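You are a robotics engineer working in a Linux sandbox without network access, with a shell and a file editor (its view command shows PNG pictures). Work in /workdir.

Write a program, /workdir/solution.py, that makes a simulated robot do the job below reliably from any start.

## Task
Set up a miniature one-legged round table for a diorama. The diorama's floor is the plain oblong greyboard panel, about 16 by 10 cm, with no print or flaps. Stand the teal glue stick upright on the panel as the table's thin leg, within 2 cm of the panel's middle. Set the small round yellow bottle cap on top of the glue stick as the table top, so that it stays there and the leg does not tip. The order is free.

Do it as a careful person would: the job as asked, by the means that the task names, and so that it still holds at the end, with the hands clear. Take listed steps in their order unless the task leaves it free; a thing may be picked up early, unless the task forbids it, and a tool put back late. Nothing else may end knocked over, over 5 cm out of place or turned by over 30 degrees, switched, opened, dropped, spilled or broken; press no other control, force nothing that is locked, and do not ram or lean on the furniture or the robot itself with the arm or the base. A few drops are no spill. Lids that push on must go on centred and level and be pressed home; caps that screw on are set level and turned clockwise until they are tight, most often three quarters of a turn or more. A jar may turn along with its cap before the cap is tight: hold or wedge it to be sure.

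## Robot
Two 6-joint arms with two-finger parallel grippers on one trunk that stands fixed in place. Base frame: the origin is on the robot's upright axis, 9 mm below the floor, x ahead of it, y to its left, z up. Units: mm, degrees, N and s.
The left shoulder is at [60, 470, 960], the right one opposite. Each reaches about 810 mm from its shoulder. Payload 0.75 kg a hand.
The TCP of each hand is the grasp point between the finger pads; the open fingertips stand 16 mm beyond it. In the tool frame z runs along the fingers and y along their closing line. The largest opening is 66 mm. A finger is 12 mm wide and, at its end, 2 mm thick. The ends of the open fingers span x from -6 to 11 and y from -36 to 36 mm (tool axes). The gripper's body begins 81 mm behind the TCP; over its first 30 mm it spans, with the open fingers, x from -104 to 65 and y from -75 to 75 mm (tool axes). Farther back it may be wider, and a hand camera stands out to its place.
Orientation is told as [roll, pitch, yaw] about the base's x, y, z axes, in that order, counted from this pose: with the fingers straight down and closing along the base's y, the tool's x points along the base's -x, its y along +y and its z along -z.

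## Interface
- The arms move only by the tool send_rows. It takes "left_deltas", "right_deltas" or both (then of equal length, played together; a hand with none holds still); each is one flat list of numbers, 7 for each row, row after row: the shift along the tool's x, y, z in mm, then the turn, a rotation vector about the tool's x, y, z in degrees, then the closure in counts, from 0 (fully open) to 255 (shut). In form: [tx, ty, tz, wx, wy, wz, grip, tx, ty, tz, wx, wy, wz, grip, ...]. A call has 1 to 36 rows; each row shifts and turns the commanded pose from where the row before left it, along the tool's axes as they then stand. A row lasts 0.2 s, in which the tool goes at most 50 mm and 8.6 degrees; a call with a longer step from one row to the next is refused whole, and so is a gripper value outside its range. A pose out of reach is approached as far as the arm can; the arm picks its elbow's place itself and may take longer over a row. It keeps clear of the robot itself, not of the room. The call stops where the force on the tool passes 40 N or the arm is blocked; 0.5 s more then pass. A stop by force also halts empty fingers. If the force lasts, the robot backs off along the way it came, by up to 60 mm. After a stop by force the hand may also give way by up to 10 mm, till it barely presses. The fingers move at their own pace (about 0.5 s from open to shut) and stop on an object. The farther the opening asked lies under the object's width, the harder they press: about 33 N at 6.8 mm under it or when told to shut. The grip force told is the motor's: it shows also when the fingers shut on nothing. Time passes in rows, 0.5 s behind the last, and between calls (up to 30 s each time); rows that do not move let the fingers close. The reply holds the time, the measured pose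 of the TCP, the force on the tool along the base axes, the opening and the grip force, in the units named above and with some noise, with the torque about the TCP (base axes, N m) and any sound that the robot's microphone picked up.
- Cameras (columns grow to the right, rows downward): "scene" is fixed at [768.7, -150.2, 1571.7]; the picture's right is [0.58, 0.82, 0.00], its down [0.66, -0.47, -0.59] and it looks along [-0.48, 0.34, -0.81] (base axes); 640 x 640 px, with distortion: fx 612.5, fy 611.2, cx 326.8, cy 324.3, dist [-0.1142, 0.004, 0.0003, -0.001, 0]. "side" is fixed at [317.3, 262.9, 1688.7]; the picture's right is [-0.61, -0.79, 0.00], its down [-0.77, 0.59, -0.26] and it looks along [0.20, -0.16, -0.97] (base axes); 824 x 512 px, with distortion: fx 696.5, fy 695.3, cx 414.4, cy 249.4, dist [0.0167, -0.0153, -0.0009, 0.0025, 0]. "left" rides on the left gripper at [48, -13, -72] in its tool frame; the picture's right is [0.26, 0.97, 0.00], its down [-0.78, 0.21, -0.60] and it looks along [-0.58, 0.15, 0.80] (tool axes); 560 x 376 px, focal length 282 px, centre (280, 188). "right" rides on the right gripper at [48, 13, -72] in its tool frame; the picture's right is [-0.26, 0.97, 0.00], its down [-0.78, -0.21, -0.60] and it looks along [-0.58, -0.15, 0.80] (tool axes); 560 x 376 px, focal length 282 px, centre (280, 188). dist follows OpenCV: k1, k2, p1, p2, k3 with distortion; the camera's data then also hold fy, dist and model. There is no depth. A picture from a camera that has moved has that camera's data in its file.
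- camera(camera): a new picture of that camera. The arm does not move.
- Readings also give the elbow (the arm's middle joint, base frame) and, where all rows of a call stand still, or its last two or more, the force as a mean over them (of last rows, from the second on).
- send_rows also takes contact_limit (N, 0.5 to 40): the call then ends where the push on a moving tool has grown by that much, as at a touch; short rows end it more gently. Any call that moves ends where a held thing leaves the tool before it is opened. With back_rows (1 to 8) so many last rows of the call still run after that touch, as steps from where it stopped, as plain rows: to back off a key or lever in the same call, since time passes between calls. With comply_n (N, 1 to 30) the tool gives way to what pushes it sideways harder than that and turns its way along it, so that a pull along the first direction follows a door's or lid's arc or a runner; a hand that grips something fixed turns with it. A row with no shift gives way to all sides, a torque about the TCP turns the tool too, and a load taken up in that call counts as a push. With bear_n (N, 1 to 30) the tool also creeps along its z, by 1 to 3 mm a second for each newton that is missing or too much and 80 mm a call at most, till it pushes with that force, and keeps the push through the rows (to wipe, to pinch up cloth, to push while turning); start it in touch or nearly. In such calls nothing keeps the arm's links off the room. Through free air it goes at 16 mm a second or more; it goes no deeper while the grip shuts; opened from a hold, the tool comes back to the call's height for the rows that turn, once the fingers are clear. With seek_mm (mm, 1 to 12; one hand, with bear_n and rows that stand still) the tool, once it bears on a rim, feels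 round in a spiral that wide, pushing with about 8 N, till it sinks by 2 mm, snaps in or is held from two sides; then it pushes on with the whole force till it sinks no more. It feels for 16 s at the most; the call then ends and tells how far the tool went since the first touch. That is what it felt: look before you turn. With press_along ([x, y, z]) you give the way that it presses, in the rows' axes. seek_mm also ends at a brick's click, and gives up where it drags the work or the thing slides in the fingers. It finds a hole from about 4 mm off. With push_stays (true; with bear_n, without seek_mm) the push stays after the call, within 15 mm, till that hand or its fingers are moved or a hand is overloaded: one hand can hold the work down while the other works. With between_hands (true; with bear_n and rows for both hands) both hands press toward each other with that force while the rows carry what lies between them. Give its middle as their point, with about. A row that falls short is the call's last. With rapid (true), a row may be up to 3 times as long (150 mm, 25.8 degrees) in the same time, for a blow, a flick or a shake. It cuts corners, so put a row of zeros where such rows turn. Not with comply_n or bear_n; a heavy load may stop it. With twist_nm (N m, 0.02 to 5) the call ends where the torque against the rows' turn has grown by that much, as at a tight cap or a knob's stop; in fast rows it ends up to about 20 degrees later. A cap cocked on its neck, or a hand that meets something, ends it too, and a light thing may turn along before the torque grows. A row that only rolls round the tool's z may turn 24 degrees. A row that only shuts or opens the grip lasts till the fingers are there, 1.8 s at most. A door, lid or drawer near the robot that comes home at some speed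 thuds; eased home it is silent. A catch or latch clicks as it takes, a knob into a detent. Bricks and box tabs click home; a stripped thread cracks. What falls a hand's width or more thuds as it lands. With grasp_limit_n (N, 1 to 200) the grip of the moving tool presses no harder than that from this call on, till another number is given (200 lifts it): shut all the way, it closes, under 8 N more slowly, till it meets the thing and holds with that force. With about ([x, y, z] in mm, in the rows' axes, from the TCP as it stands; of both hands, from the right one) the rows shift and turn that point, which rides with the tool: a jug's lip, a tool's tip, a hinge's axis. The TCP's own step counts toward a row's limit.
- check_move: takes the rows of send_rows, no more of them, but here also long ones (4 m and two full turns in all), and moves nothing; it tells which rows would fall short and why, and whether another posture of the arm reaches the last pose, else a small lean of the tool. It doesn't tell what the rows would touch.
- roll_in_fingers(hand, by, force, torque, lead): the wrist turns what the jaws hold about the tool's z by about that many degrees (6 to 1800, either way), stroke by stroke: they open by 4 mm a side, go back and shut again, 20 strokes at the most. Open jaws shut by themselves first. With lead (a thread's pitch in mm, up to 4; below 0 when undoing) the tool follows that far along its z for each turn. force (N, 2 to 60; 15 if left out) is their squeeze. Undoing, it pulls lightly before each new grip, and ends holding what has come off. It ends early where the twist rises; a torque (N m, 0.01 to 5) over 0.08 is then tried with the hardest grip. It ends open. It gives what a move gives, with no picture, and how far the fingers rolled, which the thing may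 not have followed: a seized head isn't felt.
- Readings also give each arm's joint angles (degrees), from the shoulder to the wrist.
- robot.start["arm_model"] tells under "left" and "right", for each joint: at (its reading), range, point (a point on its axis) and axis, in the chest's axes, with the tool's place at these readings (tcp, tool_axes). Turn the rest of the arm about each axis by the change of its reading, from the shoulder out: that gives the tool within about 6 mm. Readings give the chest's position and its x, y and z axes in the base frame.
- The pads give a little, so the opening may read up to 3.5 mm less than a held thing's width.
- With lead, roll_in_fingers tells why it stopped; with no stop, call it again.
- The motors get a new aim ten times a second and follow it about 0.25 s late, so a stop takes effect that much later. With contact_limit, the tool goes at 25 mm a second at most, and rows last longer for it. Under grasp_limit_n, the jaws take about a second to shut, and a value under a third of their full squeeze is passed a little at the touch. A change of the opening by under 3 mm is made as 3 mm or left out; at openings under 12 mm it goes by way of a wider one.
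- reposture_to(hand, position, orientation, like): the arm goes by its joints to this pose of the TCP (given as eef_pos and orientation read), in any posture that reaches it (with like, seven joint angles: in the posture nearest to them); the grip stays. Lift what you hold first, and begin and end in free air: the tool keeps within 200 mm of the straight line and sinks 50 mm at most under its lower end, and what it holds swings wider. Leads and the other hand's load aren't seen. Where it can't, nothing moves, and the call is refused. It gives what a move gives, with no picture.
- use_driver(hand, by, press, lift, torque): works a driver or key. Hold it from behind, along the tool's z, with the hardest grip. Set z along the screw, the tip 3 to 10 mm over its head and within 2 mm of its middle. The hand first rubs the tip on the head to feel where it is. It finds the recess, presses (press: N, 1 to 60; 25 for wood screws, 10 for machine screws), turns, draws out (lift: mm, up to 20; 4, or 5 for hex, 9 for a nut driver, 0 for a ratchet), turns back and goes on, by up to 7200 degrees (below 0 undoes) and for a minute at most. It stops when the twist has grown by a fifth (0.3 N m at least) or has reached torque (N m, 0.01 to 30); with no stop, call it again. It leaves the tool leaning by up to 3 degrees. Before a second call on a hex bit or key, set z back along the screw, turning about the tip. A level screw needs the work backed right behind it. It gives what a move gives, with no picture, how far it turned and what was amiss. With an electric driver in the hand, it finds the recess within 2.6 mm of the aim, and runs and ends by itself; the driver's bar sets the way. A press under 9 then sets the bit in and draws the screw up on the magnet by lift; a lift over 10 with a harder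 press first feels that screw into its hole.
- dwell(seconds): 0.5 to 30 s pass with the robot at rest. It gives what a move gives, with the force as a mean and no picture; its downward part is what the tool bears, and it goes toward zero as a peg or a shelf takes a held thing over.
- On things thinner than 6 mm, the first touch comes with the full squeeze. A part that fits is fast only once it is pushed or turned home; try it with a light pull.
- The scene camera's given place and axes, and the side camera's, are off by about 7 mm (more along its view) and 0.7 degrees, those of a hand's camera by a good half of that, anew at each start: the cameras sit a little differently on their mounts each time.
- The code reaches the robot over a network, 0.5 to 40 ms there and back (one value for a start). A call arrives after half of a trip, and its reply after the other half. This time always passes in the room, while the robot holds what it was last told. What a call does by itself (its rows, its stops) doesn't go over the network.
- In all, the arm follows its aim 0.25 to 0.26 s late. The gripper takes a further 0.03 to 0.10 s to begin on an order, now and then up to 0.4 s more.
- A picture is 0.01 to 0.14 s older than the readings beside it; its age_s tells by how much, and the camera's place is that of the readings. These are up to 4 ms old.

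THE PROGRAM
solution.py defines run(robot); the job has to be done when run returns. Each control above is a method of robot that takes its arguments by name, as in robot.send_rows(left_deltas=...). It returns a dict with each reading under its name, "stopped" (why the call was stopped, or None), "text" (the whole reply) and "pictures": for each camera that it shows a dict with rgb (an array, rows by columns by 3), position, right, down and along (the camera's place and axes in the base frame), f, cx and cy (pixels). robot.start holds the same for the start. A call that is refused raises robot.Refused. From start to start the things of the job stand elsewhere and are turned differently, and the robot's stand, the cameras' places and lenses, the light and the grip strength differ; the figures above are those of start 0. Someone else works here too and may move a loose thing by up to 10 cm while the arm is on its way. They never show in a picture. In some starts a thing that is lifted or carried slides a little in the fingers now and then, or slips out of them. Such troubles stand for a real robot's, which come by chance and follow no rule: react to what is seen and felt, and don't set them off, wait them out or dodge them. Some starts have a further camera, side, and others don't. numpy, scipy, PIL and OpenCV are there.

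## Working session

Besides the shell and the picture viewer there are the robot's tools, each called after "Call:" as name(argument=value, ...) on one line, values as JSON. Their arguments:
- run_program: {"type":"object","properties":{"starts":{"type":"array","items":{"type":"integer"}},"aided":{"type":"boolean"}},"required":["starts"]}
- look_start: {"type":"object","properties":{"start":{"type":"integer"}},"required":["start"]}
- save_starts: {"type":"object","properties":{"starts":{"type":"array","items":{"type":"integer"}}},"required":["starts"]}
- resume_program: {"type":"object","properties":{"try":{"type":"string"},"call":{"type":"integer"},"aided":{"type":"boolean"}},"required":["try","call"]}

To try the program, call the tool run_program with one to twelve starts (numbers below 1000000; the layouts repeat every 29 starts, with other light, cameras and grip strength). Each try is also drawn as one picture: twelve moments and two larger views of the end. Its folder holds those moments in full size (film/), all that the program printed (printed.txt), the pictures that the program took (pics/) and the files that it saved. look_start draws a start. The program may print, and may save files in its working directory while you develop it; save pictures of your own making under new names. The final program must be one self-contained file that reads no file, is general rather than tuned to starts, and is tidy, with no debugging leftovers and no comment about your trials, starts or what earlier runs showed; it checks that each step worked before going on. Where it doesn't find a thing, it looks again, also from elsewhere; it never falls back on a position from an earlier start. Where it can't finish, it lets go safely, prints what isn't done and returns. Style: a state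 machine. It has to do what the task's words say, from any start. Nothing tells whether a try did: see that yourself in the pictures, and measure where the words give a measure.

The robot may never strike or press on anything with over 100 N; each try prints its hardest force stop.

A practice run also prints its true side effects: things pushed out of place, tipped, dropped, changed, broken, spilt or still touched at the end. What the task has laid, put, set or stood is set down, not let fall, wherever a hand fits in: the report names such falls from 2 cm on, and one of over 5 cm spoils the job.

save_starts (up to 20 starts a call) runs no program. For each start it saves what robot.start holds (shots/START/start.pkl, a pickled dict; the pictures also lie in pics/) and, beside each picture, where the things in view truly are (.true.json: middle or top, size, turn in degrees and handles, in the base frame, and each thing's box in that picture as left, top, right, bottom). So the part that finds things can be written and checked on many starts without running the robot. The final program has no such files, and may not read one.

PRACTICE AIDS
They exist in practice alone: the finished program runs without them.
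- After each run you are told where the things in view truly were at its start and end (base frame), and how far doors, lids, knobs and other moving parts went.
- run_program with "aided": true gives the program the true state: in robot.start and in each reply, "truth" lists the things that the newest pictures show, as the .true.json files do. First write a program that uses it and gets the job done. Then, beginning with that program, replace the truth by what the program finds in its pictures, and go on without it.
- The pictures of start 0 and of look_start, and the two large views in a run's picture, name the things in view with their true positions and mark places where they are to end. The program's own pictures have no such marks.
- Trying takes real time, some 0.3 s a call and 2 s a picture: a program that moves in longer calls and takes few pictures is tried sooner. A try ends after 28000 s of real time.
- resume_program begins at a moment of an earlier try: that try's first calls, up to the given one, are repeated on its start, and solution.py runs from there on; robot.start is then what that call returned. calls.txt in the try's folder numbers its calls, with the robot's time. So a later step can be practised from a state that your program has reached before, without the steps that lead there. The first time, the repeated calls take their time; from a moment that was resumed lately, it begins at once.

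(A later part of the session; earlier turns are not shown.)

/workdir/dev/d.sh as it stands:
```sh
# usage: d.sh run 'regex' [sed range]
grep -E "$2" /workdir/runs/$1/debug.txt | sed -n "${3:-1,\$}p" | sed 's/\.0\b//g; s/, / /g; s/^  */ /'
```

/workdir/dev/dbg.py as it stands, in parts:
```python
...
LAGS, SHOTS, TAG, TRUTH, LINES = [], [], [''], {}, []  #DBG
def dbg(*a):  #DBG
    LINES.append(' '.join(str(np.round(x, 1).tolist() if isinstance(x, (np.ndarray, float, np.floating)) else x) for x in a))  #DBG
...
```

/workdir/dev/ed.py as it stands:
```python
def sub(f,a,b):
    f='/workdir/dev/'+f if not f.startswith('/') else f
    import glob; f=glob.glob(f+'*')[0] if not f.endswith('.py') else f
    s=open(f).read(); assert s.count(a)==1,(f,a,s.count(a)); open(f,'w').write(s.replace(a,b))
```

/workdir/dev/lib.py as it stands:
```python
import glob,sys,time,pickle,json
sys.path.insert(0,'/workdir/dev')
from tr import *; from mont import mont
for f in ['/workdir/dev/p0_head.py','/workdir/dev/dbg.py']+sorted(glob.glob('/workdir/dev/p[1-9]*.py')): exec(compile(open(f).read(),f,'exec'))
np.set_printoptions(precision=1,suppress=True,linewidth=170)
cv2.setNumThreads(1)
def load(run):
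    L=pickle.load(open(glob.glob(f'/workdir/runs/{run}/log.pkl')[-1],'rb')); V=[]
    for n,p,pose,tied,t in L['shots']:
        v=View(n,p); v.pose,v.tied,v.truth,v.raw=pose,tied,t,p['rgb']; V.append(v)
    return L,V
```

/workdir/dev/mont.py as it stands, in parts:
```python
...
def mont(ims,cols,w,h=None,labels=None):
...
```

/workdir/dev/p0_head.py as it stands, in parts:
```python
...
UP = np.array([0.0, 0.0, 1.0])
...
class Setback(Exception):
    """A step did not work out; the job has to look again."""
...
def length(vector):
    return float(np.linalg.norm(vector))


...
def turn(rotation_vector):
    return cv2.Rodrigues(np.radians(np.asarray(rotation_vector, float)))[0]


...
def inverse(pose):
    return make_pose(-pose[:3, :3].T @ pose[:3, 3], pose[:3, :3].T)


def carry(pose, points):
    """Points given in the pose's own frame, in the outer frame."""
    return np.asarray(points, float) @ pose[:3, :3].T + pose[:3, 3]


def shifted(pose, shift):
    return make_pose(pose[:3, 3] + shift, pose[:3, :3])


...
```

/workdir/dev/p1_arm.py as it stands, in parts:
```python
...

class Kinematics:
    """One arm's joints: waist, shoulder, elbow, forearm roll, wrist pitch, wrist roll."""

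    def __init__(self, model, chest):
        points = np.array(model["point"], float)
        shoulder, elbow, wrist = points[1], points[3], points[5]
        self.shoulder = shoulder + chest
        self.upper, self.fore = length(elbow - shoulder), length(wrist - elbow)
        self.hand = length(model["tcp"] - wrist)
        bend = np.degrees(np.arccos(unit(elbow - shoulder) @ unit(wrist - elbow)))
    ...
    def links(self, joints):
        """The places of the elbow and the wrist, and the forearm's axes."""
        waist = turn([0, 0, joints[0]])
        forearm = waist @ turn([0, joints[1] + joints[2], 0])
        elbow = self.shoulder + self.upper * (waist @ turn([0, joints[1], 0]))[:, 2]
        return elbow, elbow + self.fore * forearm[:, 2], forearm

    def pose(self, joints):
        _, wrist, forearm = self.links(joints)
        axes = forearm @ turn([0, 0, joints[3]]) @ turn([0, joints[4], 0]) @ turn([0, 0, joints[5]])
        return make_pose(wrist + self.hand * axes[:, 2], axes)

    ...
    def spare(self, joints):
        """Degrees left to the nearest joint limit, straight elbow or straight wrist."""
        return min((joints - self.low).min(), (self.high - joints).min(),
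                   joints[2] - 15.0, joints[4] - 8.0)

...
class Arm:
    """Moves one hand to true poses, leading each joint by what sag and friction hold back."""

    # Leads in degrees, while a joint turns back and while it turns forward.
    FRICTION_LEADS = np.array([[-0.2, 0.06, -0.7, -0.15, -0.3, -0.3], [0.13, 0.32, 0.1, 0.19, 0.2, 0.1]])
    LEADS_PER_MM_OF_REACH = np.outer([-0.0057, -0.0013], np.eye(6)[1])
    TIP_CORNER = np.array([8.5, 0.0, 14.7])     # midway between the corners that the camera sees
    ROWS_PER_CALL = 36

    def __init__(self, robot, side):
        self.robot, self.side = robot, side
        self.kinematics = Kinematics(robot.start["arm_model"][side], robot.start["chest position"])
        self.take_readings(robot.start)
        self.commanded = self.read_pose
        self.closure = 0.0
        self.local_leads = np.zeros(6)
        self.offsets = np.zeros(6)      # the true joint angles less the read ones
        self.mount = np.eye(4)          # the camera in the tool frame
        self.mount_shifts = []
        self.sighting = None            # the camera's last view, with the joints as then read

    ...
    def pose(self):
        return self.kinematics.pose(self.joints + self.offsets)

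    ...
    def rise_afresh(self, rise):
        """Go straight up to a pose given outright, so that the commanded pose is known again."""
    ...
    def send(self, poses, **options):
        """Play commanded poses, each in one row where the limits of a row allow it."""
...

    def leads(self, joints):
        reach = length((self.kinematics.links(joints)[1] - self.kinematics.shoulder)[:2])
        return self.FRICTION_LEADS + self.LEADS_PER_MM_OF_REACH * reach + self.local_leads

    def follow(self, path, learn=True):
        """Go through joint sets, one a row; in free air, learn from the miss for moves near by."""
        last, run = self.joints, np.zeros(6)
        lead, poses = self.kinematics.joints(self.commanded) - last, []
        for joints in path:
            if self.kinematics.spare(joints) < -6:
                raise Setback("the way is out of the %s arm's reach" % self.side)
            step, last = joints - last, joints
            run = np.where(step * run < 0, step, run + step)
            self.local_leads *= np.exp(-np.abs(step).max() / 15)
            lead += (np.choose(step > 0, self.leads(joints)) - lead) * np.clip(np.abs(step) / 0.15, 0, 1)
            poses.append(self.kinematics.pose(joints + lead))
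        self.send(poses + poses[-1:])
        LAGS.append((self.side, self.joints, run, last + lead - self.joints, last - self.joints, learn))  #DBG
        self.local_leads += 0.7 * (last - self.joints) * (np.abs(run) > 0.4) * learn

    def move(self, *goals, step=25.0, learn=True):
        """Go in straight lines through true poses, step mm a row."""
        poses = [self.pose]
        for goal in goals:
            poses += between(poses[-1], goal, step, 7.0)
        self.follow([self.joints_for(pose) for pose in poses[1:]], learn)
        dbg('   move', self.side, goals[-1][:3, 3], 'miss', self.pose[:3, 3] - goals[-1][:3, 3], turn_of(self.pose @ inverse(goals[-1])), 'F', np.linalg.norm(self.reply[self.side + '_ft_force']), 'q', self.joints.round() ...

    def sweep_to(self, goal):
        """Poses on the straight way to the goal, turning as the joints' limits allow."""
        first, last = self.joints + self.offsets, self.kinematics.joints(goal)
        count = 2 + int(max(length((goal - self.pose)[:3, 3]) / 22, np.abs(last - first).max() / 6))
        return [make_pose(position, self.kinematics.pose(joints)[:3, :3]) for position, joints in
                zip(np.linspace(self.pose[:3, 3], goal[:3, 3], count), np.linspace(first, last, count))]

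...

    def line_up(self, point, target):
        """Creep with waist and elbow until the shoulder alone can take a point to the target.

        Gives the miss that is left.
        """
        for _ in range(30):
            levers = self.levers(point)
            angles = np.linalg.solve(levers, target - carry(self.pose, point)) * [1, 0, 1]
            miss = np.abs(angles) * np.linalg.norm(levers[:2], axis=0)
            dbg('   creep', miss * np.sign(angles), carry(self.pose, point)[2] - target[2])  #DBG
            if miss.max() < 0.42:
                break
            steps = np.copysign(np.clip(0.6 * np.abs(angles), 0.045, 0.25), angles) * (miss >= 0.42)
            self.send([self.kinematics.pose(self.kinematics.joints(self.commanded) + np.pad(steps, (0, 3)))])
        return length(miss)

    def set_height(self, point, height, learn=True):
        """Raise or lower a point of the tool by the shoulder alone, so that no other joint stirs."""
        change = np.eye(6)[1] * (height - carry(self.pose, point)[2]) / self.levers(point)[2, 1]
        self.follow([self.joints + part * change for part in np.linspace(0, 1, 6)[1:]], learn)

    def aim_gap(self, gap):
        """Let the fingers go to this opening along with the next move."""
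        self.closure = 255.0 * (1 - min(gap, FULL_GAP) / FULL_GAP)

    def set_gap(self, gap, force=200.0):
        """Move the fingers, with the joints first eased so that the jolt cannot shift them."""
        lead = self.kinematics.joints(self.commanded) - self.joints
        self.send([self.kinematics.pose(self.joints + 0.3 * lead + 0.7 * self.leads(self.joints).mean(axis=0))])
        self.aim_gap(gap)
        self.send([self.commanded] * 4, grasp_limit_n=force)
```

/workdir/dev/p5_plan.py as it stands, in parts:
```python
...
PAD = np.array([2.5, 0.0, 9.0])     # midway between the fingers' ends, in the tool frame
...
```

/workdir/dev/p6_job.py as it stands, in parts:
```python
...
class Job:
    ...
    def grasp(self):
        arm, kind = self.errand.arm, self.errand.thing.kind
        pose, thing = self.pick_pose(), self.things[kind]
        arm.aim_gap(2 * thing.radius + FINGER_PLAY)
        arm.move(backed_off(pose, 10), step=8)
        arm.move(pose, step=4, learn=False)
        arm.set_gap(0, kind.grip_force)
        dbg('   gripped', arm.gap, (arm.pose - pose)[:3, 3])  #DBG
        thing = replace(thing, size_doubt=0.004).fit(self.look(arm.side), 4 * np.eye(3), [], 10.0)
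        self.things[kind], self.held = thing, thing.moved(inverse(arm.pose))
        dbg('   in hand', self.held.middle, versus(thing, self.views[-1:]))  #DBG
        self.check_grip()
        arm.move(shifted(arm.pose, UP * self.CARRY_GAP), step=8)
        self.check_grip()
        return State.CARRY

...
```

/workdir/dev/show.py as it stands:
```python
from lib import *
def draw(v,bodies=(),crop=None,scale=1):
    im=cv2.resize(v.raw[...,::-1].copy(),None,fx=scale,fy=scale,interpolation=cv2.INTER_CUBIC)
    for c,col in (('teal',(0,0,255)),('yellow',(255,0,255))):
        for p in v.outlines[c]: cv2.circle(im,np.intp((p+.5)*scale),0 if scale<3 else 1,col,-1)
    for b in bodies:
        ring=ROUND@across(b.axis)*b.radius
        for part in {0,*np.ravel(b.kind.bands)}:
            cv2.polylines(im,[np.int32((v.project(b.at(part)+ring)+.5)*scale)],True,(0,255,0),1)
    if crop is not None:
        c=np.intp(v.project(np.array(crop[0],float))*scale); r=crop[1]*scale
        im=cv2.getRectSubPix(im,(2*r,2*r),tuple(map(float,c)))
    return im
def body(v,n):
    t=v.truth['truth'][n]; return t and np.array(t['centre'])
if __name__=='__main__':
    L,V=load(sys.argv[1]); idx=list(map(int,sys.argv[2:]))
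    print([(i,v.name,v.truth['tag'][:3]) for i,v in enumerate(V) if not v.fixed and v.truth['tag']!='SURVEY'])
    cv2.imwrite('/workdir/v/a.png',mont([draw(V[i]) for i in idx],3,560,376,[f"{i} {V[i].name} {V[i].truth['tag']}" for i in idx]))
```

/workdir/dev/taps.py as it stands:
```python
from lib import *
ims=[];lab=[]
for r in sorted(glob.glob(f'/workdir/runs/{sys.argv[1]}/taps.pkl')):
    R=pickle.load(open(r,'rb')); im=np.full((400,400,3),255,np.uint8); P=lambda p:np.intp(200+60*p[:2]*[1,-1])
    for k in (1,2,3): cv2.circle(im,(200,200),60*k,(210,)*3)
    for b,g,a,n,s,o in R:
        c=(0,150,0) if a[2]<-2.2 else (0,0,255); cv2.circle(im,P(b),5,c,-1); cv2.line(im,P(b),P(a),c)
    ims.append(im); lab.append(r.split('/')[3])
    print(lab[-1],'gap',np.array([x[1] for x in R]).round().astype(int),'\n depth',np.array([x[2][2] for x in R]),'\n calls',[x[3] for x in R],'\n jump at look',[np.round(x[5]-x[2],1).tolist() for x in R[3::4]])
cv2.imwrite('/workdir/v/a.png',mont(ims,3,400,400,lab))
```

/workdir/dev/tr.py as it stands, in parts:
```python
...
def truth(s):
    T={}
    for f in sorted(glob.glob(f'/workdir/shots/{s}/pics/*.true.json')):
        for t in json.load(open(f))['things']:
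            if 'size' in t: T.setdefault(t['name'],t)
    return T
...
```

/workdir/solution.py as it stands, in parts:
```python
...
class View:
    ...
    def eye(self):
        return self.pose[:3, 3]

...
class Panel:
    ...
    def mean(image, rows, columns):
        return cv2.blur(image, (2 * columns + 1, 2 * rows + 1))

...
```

```bash
cd /workdir/dev && for r in 58 59 60; do sh d.sh 016_start$r '^X|STOP'| cut -c1-210; done; python taps.py '016*'
```

```text
X stick [-1.4 0.5 -0.7] [509.1 151.5 862.4] tilt 0 d 26 h 95.8 sup [1 0.6] ERR [0.1 -0.5 4.4] true tilt 0 [27 26 95]
X stick [-1.1 0.6 0.4] [509 151.6 862.5] tilt 0 d 25.8 h 95.8 sup [1 0.6 0.8] ERR [-0 -0.4 4.5] true tilt 0 [27 26 95] q [-40 32 84 24 30 -40] gaze 73.3
STOP clock: 91.9
X stick [3.8 2.6 -0.8] [481.5 38.1 846.3] tilt 0 d 25.1 h 94.2 sup [0.2 0.1] ERR [-6.5 -1.9 2.3] true tilt 0 [26 25 94]
X stick [0.2 0.6 0.2] [481.5 38.1 846.3] tilt 0 d 25 h 94.2 sup [0.2 0.1 0] ERR [-6.5 -1.9 2.3] true tilt 0 [26 25 94] q [48 59 36 8 56 164] gaze 9.8
STOP clock: 492.2
X stick [9.5 -12.5 -1.1] [485.8 35 846] tilt 0 d 25 h 93.6 sup [0.8 0.4] ERR [-5.2 -3 2] true tilt 0 [26 25 94]
X stick [2.9 5.7 1.7] [486.1 35.6 846.2] tilt 0 d 24.9 h 93.9 sup [0.8 0.4 0.6] ERR [-4.9 -2.4 2.2] true tilt 0 [26 25 94] q [-37 45 71 -49 36 81] gaze 83.6
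X stick [-2.3 -0.5 0.1] [488.4 -79.3 856.3] tilt 0 d 25 h 95.7 sup [0.7 1] ERR [1.4 1.7 1.3] true tilt 0 [26 25 95]
X stick [-0.7 -0.5 0.3] [488.3 -79.4 856.3] tilt 0 d 24.9 h 95.7 sup [0.7 1 0.7] ERR [1.3 1.6 1.3] true tilt 0 [26 25 95] q [43 44 57 -5 58 15] gaze 58.5
016_start58 gap [  9   6   7   6  10   7   7   7   8   1   8   2 -21  10  -2   8  28   3  10   0  15   6  -1   5] 
 depth [ 5.9  6.1  5.8  5.9  9.4  6.7  6.8  6.8 -5.  -4.3 -4.2 -4.1 -6.8 -4.9 -4.6 -4.3 -4.1 -3.6 -3.4 -6.9 -7.3 -4.  -3.5 -3.1] 
 calls [9, 13, 19, 8, 10, 9, 5, 8, 30, 3, 5, 5, 19, 10, 14, 4, 15, 4, 20, 8, 14, 4, 20, 23] 
 jump at look [[-2.5, -0.1, 3.4], [-2.5, 0.2, 3.7], [19.0, -1.1, 2.0], [-19.5, -4.3, 1.6], [-5.5, 2.3, 4.5], [1.8, 0.5, -0.4]]
016_start59 gap [ 2  2  2  1  2  4  1  8  1  6  8  1  8  5  0  7  0  8 11  0 -2 16 -2 11] 
 depth [ 1.1  1.1  0.9  0.8  1.4  1.2  1.1  1.5  0.5  0.6  0.9  0.4  0.6  0.2  0.6  0.5 -0.2  0.1  0.3  0.1 -2.1 -1.6 -2.1 -1.7] 
 calls [6, 4, 11, 2, 13, 21, 4, 5, 10, 30, 5, 10, 22, 8, 10, 23, 17, 6, 5, 26, 20, 27, 30, 6] 
 jump at look [[-0.4, 0.7, 0.4], [1.4, 1.4, -0.4], [1.6, 1.3, -0.1], [1.8, 2.6, -0.2], [8.3, 6.4, -1.1], [16.6, 13.9, -3.4]]
016_start60 gap [ 0  1  4  1  0  6  0  0  4 -4 -1 14 -1  7  0  0  8 -2  4  0 -1  5 -2  4] 
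 depth [ 0.1 -7.7 -5.2 -7.6 -5.7 -0.4 -8.6 -0.3 -0.6 -4.4 -1.4 -1.1 -5.6 -0.  -3.5 -0.2 -0.  -2.1 -0.3 -0.  -1.2  0.5 -2.  -0.3] 
 calls [5, 7, 12, 20, 25, 5, 30, 4, 5, 15, 9, 13, 4, 24, 7, 4, 9, 30, 6, 6, 11, 6, 11, 6] 
 jump at look [[0.4, -0.2, -0.5], [-0.3, 0.2, 0.1], [-0.0, 0.0, 1.0], [0.2, -0.3, -0.1], [-1.8, 0.5, 1.1], [-0.8, -0.0, 0.3]]
```

View /workdir/v/a.png

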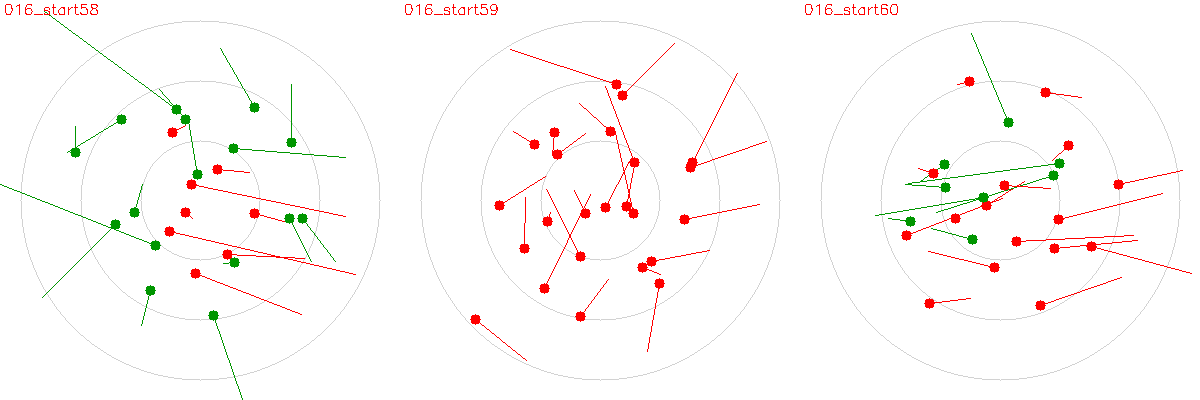

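```bash
cd /workdir/dev && export OMP_NUM_THREADS=1
sh d.sh 016_start58 'in hand|held|gripped|view .* left True|^[A-Z]{3}' | sed -n '/in hand/,$p' | awk '/GRASP/{n++} n>=1' | head -24 | sed 's/True.*//' | cut -c1-220; cat > crop3.py <<'E'
from show import *
ims=[];lab=[]
for a in sys.argv[1:]:
    run,tags=a.split(':'); L,V=load(run)
    idx=[i for i,v in enumerate(V) if not v.fixed and 28<v.truth['gap']<35]
    for k in map(int,tags.split(',')):
        i=idx[k]; v=V[i]; c=carry(v.pose@inverse(v.truth['mount']),PAD)
        ims.append(cv2.resize(draw(v,crop=(c,90),scale=3),(320,320),interpolation=cv2.INTER_AREA)); lab.append(f"{run[4:]} {i} {v.truth['tag'][:3]} t{v.truth['truth']['lid']['tilt']}")
cv2.imwrite('/workdir/v/a.png',mont(ims,4,320,320,lab))
E
python crop3.py 016_start58:0,1,4,5 016_start59:0,1,4,5 016_start60:0,1,4,7
```

```text
GRASP 28 s
 gripped 30.7 [2.1 0.5 1]
 view 22 left 
 in hand [6 0.8 14.8] [520 -33.1 818.4] tilt 0 d 31 h 12.6 sup [0.3] ERR [2 -2.1 2.4] true tilt 0 [32 32 13]
CARRY 29 s
ALIGN 29 s
 view 24 left 
 held [5.8 0.6 12.8] [-34.6 -0.3 -45.7] tilt 0.8 [0.7 0.5 0.2 0] gap 30.7 [509.9 152.7 946.9] tilt 0.8 d 31 h 12.6 sup [] ERR [-0.1 -0.3 3.9] true tilt 1 [32 32 13]
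SEAT_CAP 31 s
 view 27 left 
 view 28 left 
 view 29 left 
 held [7 -0.9 4] [-25.8 -0.2 -51.2] tilt 10.7 [0.5] gap 30.7 [502.1 150.4 930.6] tilt 10.7 d 31 h 12.6 sup [] ERR [-5.9 0.4 10.6] true tilt 1 [32 32 13]
 view 30 left 
 held [7.8 -0.9 -0.5] [-17.5 -0.1 -54.6] tilt 19.5 [0.3] gap 30.7 [505.6 153.2 925.6] tilt 19.5 d 31 h 12.6 sup [] ERR [-9.4 1.2 13.6] true tilt 1 [32 32 13]
 view 31 left 
 held [7.6 -0.4 -5.2] [-16.8 -0 -54.8] tilt 20.2 [0.2] gap 30.7 [505.5 151 926.8] tilt 20.2 d 31 h 12.6 sup [] ERR [-11.5 2 15.8] true tilt 15 [32 32 13]
 view 32 left 
 held [-9 -2.1 4.2] [-16.8 -0.2 -54.8] tilt 18.4 [-0.2] gap 30.6 [524.6 146.6 914.2] tilt 18.4 d 31 h 12.6 sup [] ERR [9.6 -6.4 14.2] true tilt 75 [32 32 13]
 view 33 left 
 held [7.5 -6.6 -8.2] [-3.9 -0.1 -57.2] tilt 30.5 [-0] gap 30.6 [485.7 151.3 913.1] tilt 30.5 d 31 h 12.6 sup [] ERR [-11.3 -3.7 14.1] true tilt 78 [32 32 13]
 view 34 left 
 held [12.3 -4 -14.7] [22.2 -0.2 -52.8] tilt 57.4 [0.4] gap 30.6 [498.2 161.1 911.3] tilt 57.4 d 31 h 12.6 sup [] ERR [-17.8 1.1 17.3] true tilt 78 [32 32 13]
 view 35 left 
```

View /workdir/v/a.png

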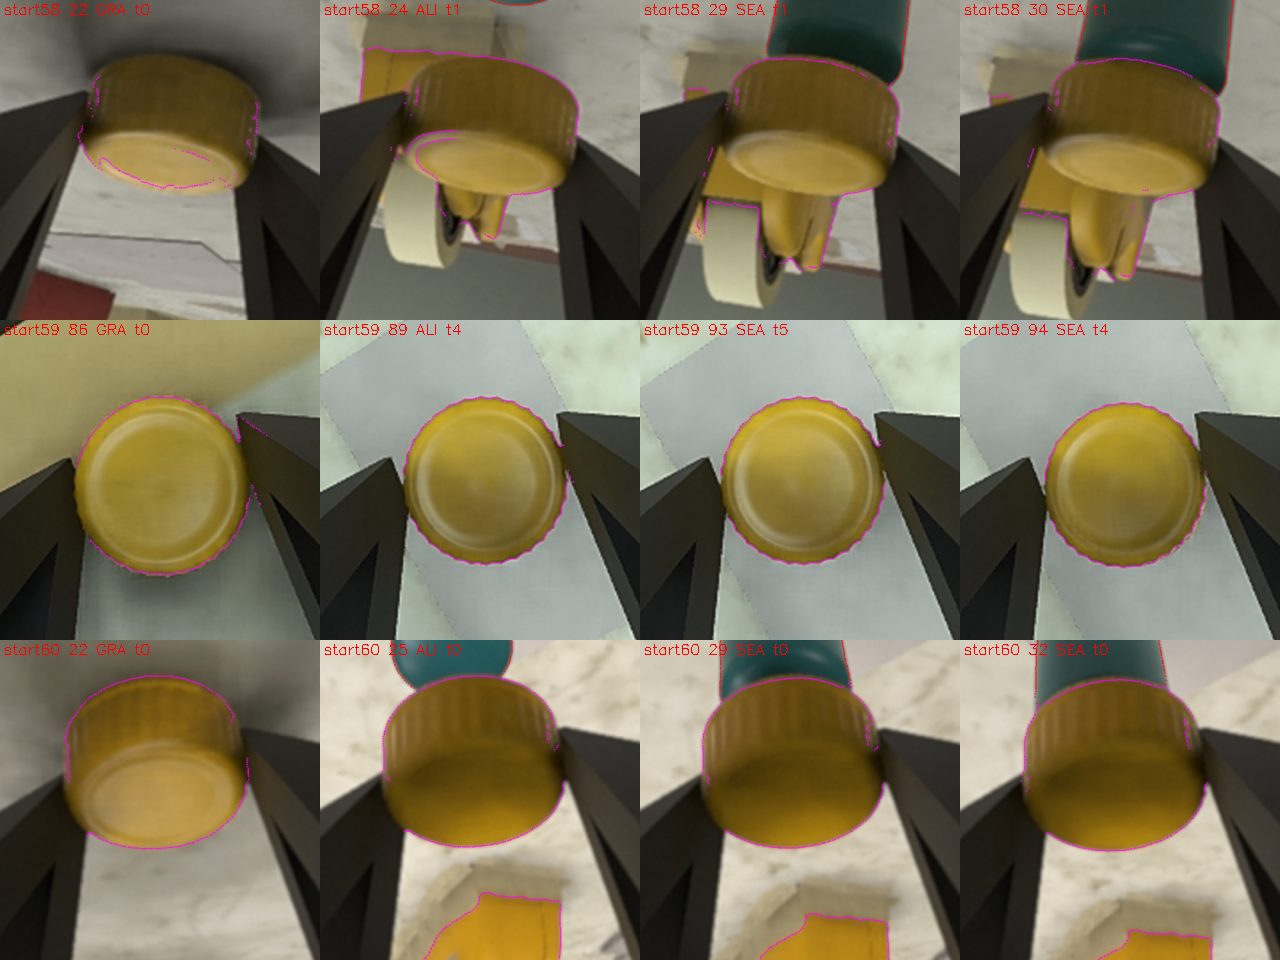

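```bash
cd /workdir
python - <<'E'
import sys; sys.path.insert(0,'dev')
from ed import sub
s=open('dev/p1_arm.py').read()
a=s.index("    def leads"); b=s.index("    def move")
s=s[:a]+'''    def leads(self, joints):
        reach = length((self.kinematics.links(joints)[1] - self.kinematics.shoulder)[:2])
        return self.FRICTION_LEADS + self.LEADS_PER_MM_OF_REACH * reach

    def follow(self, path):
        """Go through joint sets, one a row."""
        last = self.joints
        lead, poses = self.kinematics.joints(self.commanded) - last, []
        least_spare = min(self.kinematics.spare(last), 0) - 6
        for joints in path:
            if self.kinematics.spare(joints) < least_spare:
                raise Setback("the way is out of the %s arm's reach" % self.side)
            step, last = joints - last, joints
            share = np.clip(np.abs(step) / 0.15, 0, 1)
            lead += share * (np.choose(step > 0, self.leads(joints)) - lead)
            self.tension += share * (np.sign(step) - self.tension)
            poses.append(self.kinematics.pose(joints + lead))
        self.send(poses + poses[-1:])
        LAGS.append((self.side, self.joints, self.tension * 1, last + lead - self.joints, last - self.joints, True))  #DBG

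    def nudge(self, angles, tension):
        """Turn joints by small angles, and take up or let off their friction as tension says."""
        change = angles + (tension - self.tension) * np.diff(self.leads(self.joints), axis=0)[0] * 0.4
        self.tension = np.array(tension, float)
        self.send([self.kinematics.pose(self.kinematics.joints(self.commanded) + change)])

'''+s[b:]
a=s.index("    def line_up"); b=s.index("    def aim_gap")
s=s[:a]+'''    def line_up(self, point, target, relax=True):
        """Creep with waist and elbow until the shoulder alone can take a point to the target.

        Gives the miss that is left.
        """
        for _ in range(40):
            levers = self.levers(point)
            angles = np.linalg.solve(levers, target - carry(self.pose, point)) * [1, 0, 1]
            miss = np.abs(angles) * np.linalg.norm(levers[:2], axis=0)
            dbg('   creep', miss * np.sign(angles), carry(self.pose, point)[2] - target[2])  #DBG
            ways = np.pad(np.sign(angles) * (miss > 0.42), (0, 3))
            tension = ways + SHOULDER if relax else np.where(ways, ways, self.tension)
            if not ways.any() and (tension == self.tension).all():
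                break
            self.nudge(ways * np.pad(0.5 * np.abs(angles), (0, 3)).clip(0.04, 0.25), tension)
        return length(miss)

    def sink(self, point, depth):
        """Lower a point of the tool by the shoulder alone, so that no other joint stirs."""
        self.nudge(SHOULDER * depth / -self.levers(point)[2, 1], np.where(SHOULDER, np.sign(depth), self.tension))

'''+s[b:]
s=s.replace("\nclass Kinematics:","\nSHOULDER = np.eye(6)[1]\n\n\nclass Kinematics:").replace("np.eye(6)[1])","SHOULDER)")
s=s.replace("        self.local_leads = np.zeros(6)\n","        self.tension = np.zeros(6)      # -1, 1: on the verge of turning back, forward; 0: at ease\n")
s=s.replace("step=25.0, learn=True","step=25.0").replace("poses[1:]], learn)","poses[1:]])")
a=s.index("        lead = self.kinematics.joints(self.commanded) - self.joints\n"); b=s.index("        self.aim_gap(gap)\n        self.send")
s=s[:a]+"        self.nudge(0, np.zeros(6))\n"+s[b:]
open('dev/p1_arm.py','w').write(s)
s=open('dev/p6_job.py').read().replace(", learn=False","").replace("arm.set_height(np.zeros(3), pose[2, 3] - 1)","arm.sink(self.held.middle, min(short + 1, 6))"); open('dev/p6_job.py','w').write(s)
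E
cat > dev/probe_fine.py <<'E'
def run(robot):
    arm = Arm(robot, 'right'); arm.rise_afresh(60); K = arm.kinematics; rng = np.random.default_rng(0)
    for bend, roll in ((38, 165), (52, 165), (52, 0), (70, 0)):
        home = K.pose([40, 72 - bend / 2, bend, 12, 148 - 72 - bend / 2, roll])
        arm.move(*map(K.within_reach, arm.sweep_to(shifted(home, UP * 12))))
        for relax in (0, 1):
            R = []
            for i in range(12):
                goal = shifted(home, rng.normal(size=3)); target = carry(goal, PAD) - UP * 6
                arm.move(shifted(goal, UP * 12), goal, step=4); m0 = carry(arm.pose, PAD) - target
                n = len(LINES); arm.line_up(PAD, target, relax); n = len(LINES) - n
                gap = carry(arm.pose, PAD)[2] - target[2]; arm.sink(PAD, gap + 3)
                o = carry(arm.pose, PAD) - target; l = arm.levers(PAD)[:, 1]
                R.append([length(m0[:2]), m0[2], n, gap, o[2], *(turn([0, 0, -40]) @ (o - l * o[2] / l[2]))[:2]])
            R = np.array(R); print(bend, roll, relax, R.mean(0).round(1).tolist(), R.std(0).round(1).tolist(), np.sort(np.hypot(*R[:, 5:].T) * 10).astype(int))
E
cat dev/p0_head.py dev/dbg.py dev/p1_arm.py dev/probe_fine.py > solution.py
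```

```text
(no output)
```

Call:
run_program(starts=[60], aided=true)

```text
start 60: the program crashed; ended at 6 s after 2 calls; force stops 0; side effects: none; picture: runs/017_start60/film.png
truly, at the start (base frame, mm): glue stick middle [473.0, 64.0, 853.0], turned -87.0 degrees; greyboard panel middle [485.0, -80.0, 807.0], turned 47.0 degrees; lid middle [554.0, -273.0, 812.0], turned 84.0 degrees; grey cord middle [550.0, -388.0, 808.0]; blank wall middle [690.0, -175.0, 806.0], turned to 0.0 degrees (shut 0.0, open 90.0)
truly, at the end (base frame, mm): glue stick middle [473.0, 64.0, 853.0], turned -87.0 degrees; greyboard panel middle [485.0, -80.0, 807.0], turned 47.0 degrees; lid middle [554.0, -273.0, 812.0], turned 84.0 degrees; lot stamp middle [661.0, 168.0, 843.0], turned 174.0 degrees; blank wall middle [690.0, -175.0, 806.0], turned to 0.0 degrees (shut 0.0, open 90.0); tape roll middle [804.0, 18.0, 878.0], turned to 0.0 degrees (shut 0.0, open 360.0); blank wall middle [768.0, -124.0, 806.0], turned to 0.0 degrees (shut 0.0, open 90.0); greyboard blank middle [754.0, -189.0, 806.0], turned 78.0 degrees; water bottle middle [666.0, 268.0, 912.0], turned 45.0 degrees; tape dispenser middle [836.0, 14.0, 853.0], turned -8.0 degrees; blank wall middle [740.0, -253.0, 806.0], turned to 0.0 degrees (shut 0.0, open 90.0); tape strip end middle [885.0, 7.0, 888.0], turned -8.0 degrees; blank wall middle [819.0, -203.0, 806.0], turned to 0.0 degrees (shut 0.0, open 90.0); tape strip middle [914.0, 3.0, 889.0], turned -8.0 degrees; blank wall middle [766.0, 253.0, 806.0], turned to 0.0 degrees (shut 0.0, open 90.0); blank wall middle [767.0, 254.0, 808.0], turned to 0.0 degrees (shut 0.0, open 90.0)
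truly, parts that move: blank wall turns from 0 (shut) to 90 (open) degrees: 0 at the start, 0 to 0 on the way, 0 at the end; blank wall turns from 0 (shut) to 90 (open) degrees: 0 at the start, 0 to 0 on the way, 0 at the end; tape roll turns from 0 (shut) to 360 (open) degrees: 0 at the start, 0 to 0 on the way, 0 at the end; blank wall turns from 0 (shut) to 90 (open) degrees: 0 at the start, 0 to 0 on the way, 0 at the end; blank wall turns from 0 (shut) to 90 (open) degrees: 0 at the start, 0 to 0 on the way, 0 at the end; blank wall turns from 0 (shut) to 90 (open) degrees: 0 at the start, 0 to 0 on the way, 0 at the end; blank wall turns from 0 (shut) to 90 (open) degrees: 0 at the start, 0 to 0 on the way, 0 at the end; blank wall turns from 0 (shut) to 90 (open) degrees: 0 at the start, 0 to 0 on the way, 0 at the end
Traceback (most recent call last):
  File "solution.py", line 360, in run
    goal = shifted(home, rng.normal(size=3)); target = carry(goal, PAD) - UP * 6
                                                                   ^^^
NameError: name 'PAD' is not defined
```

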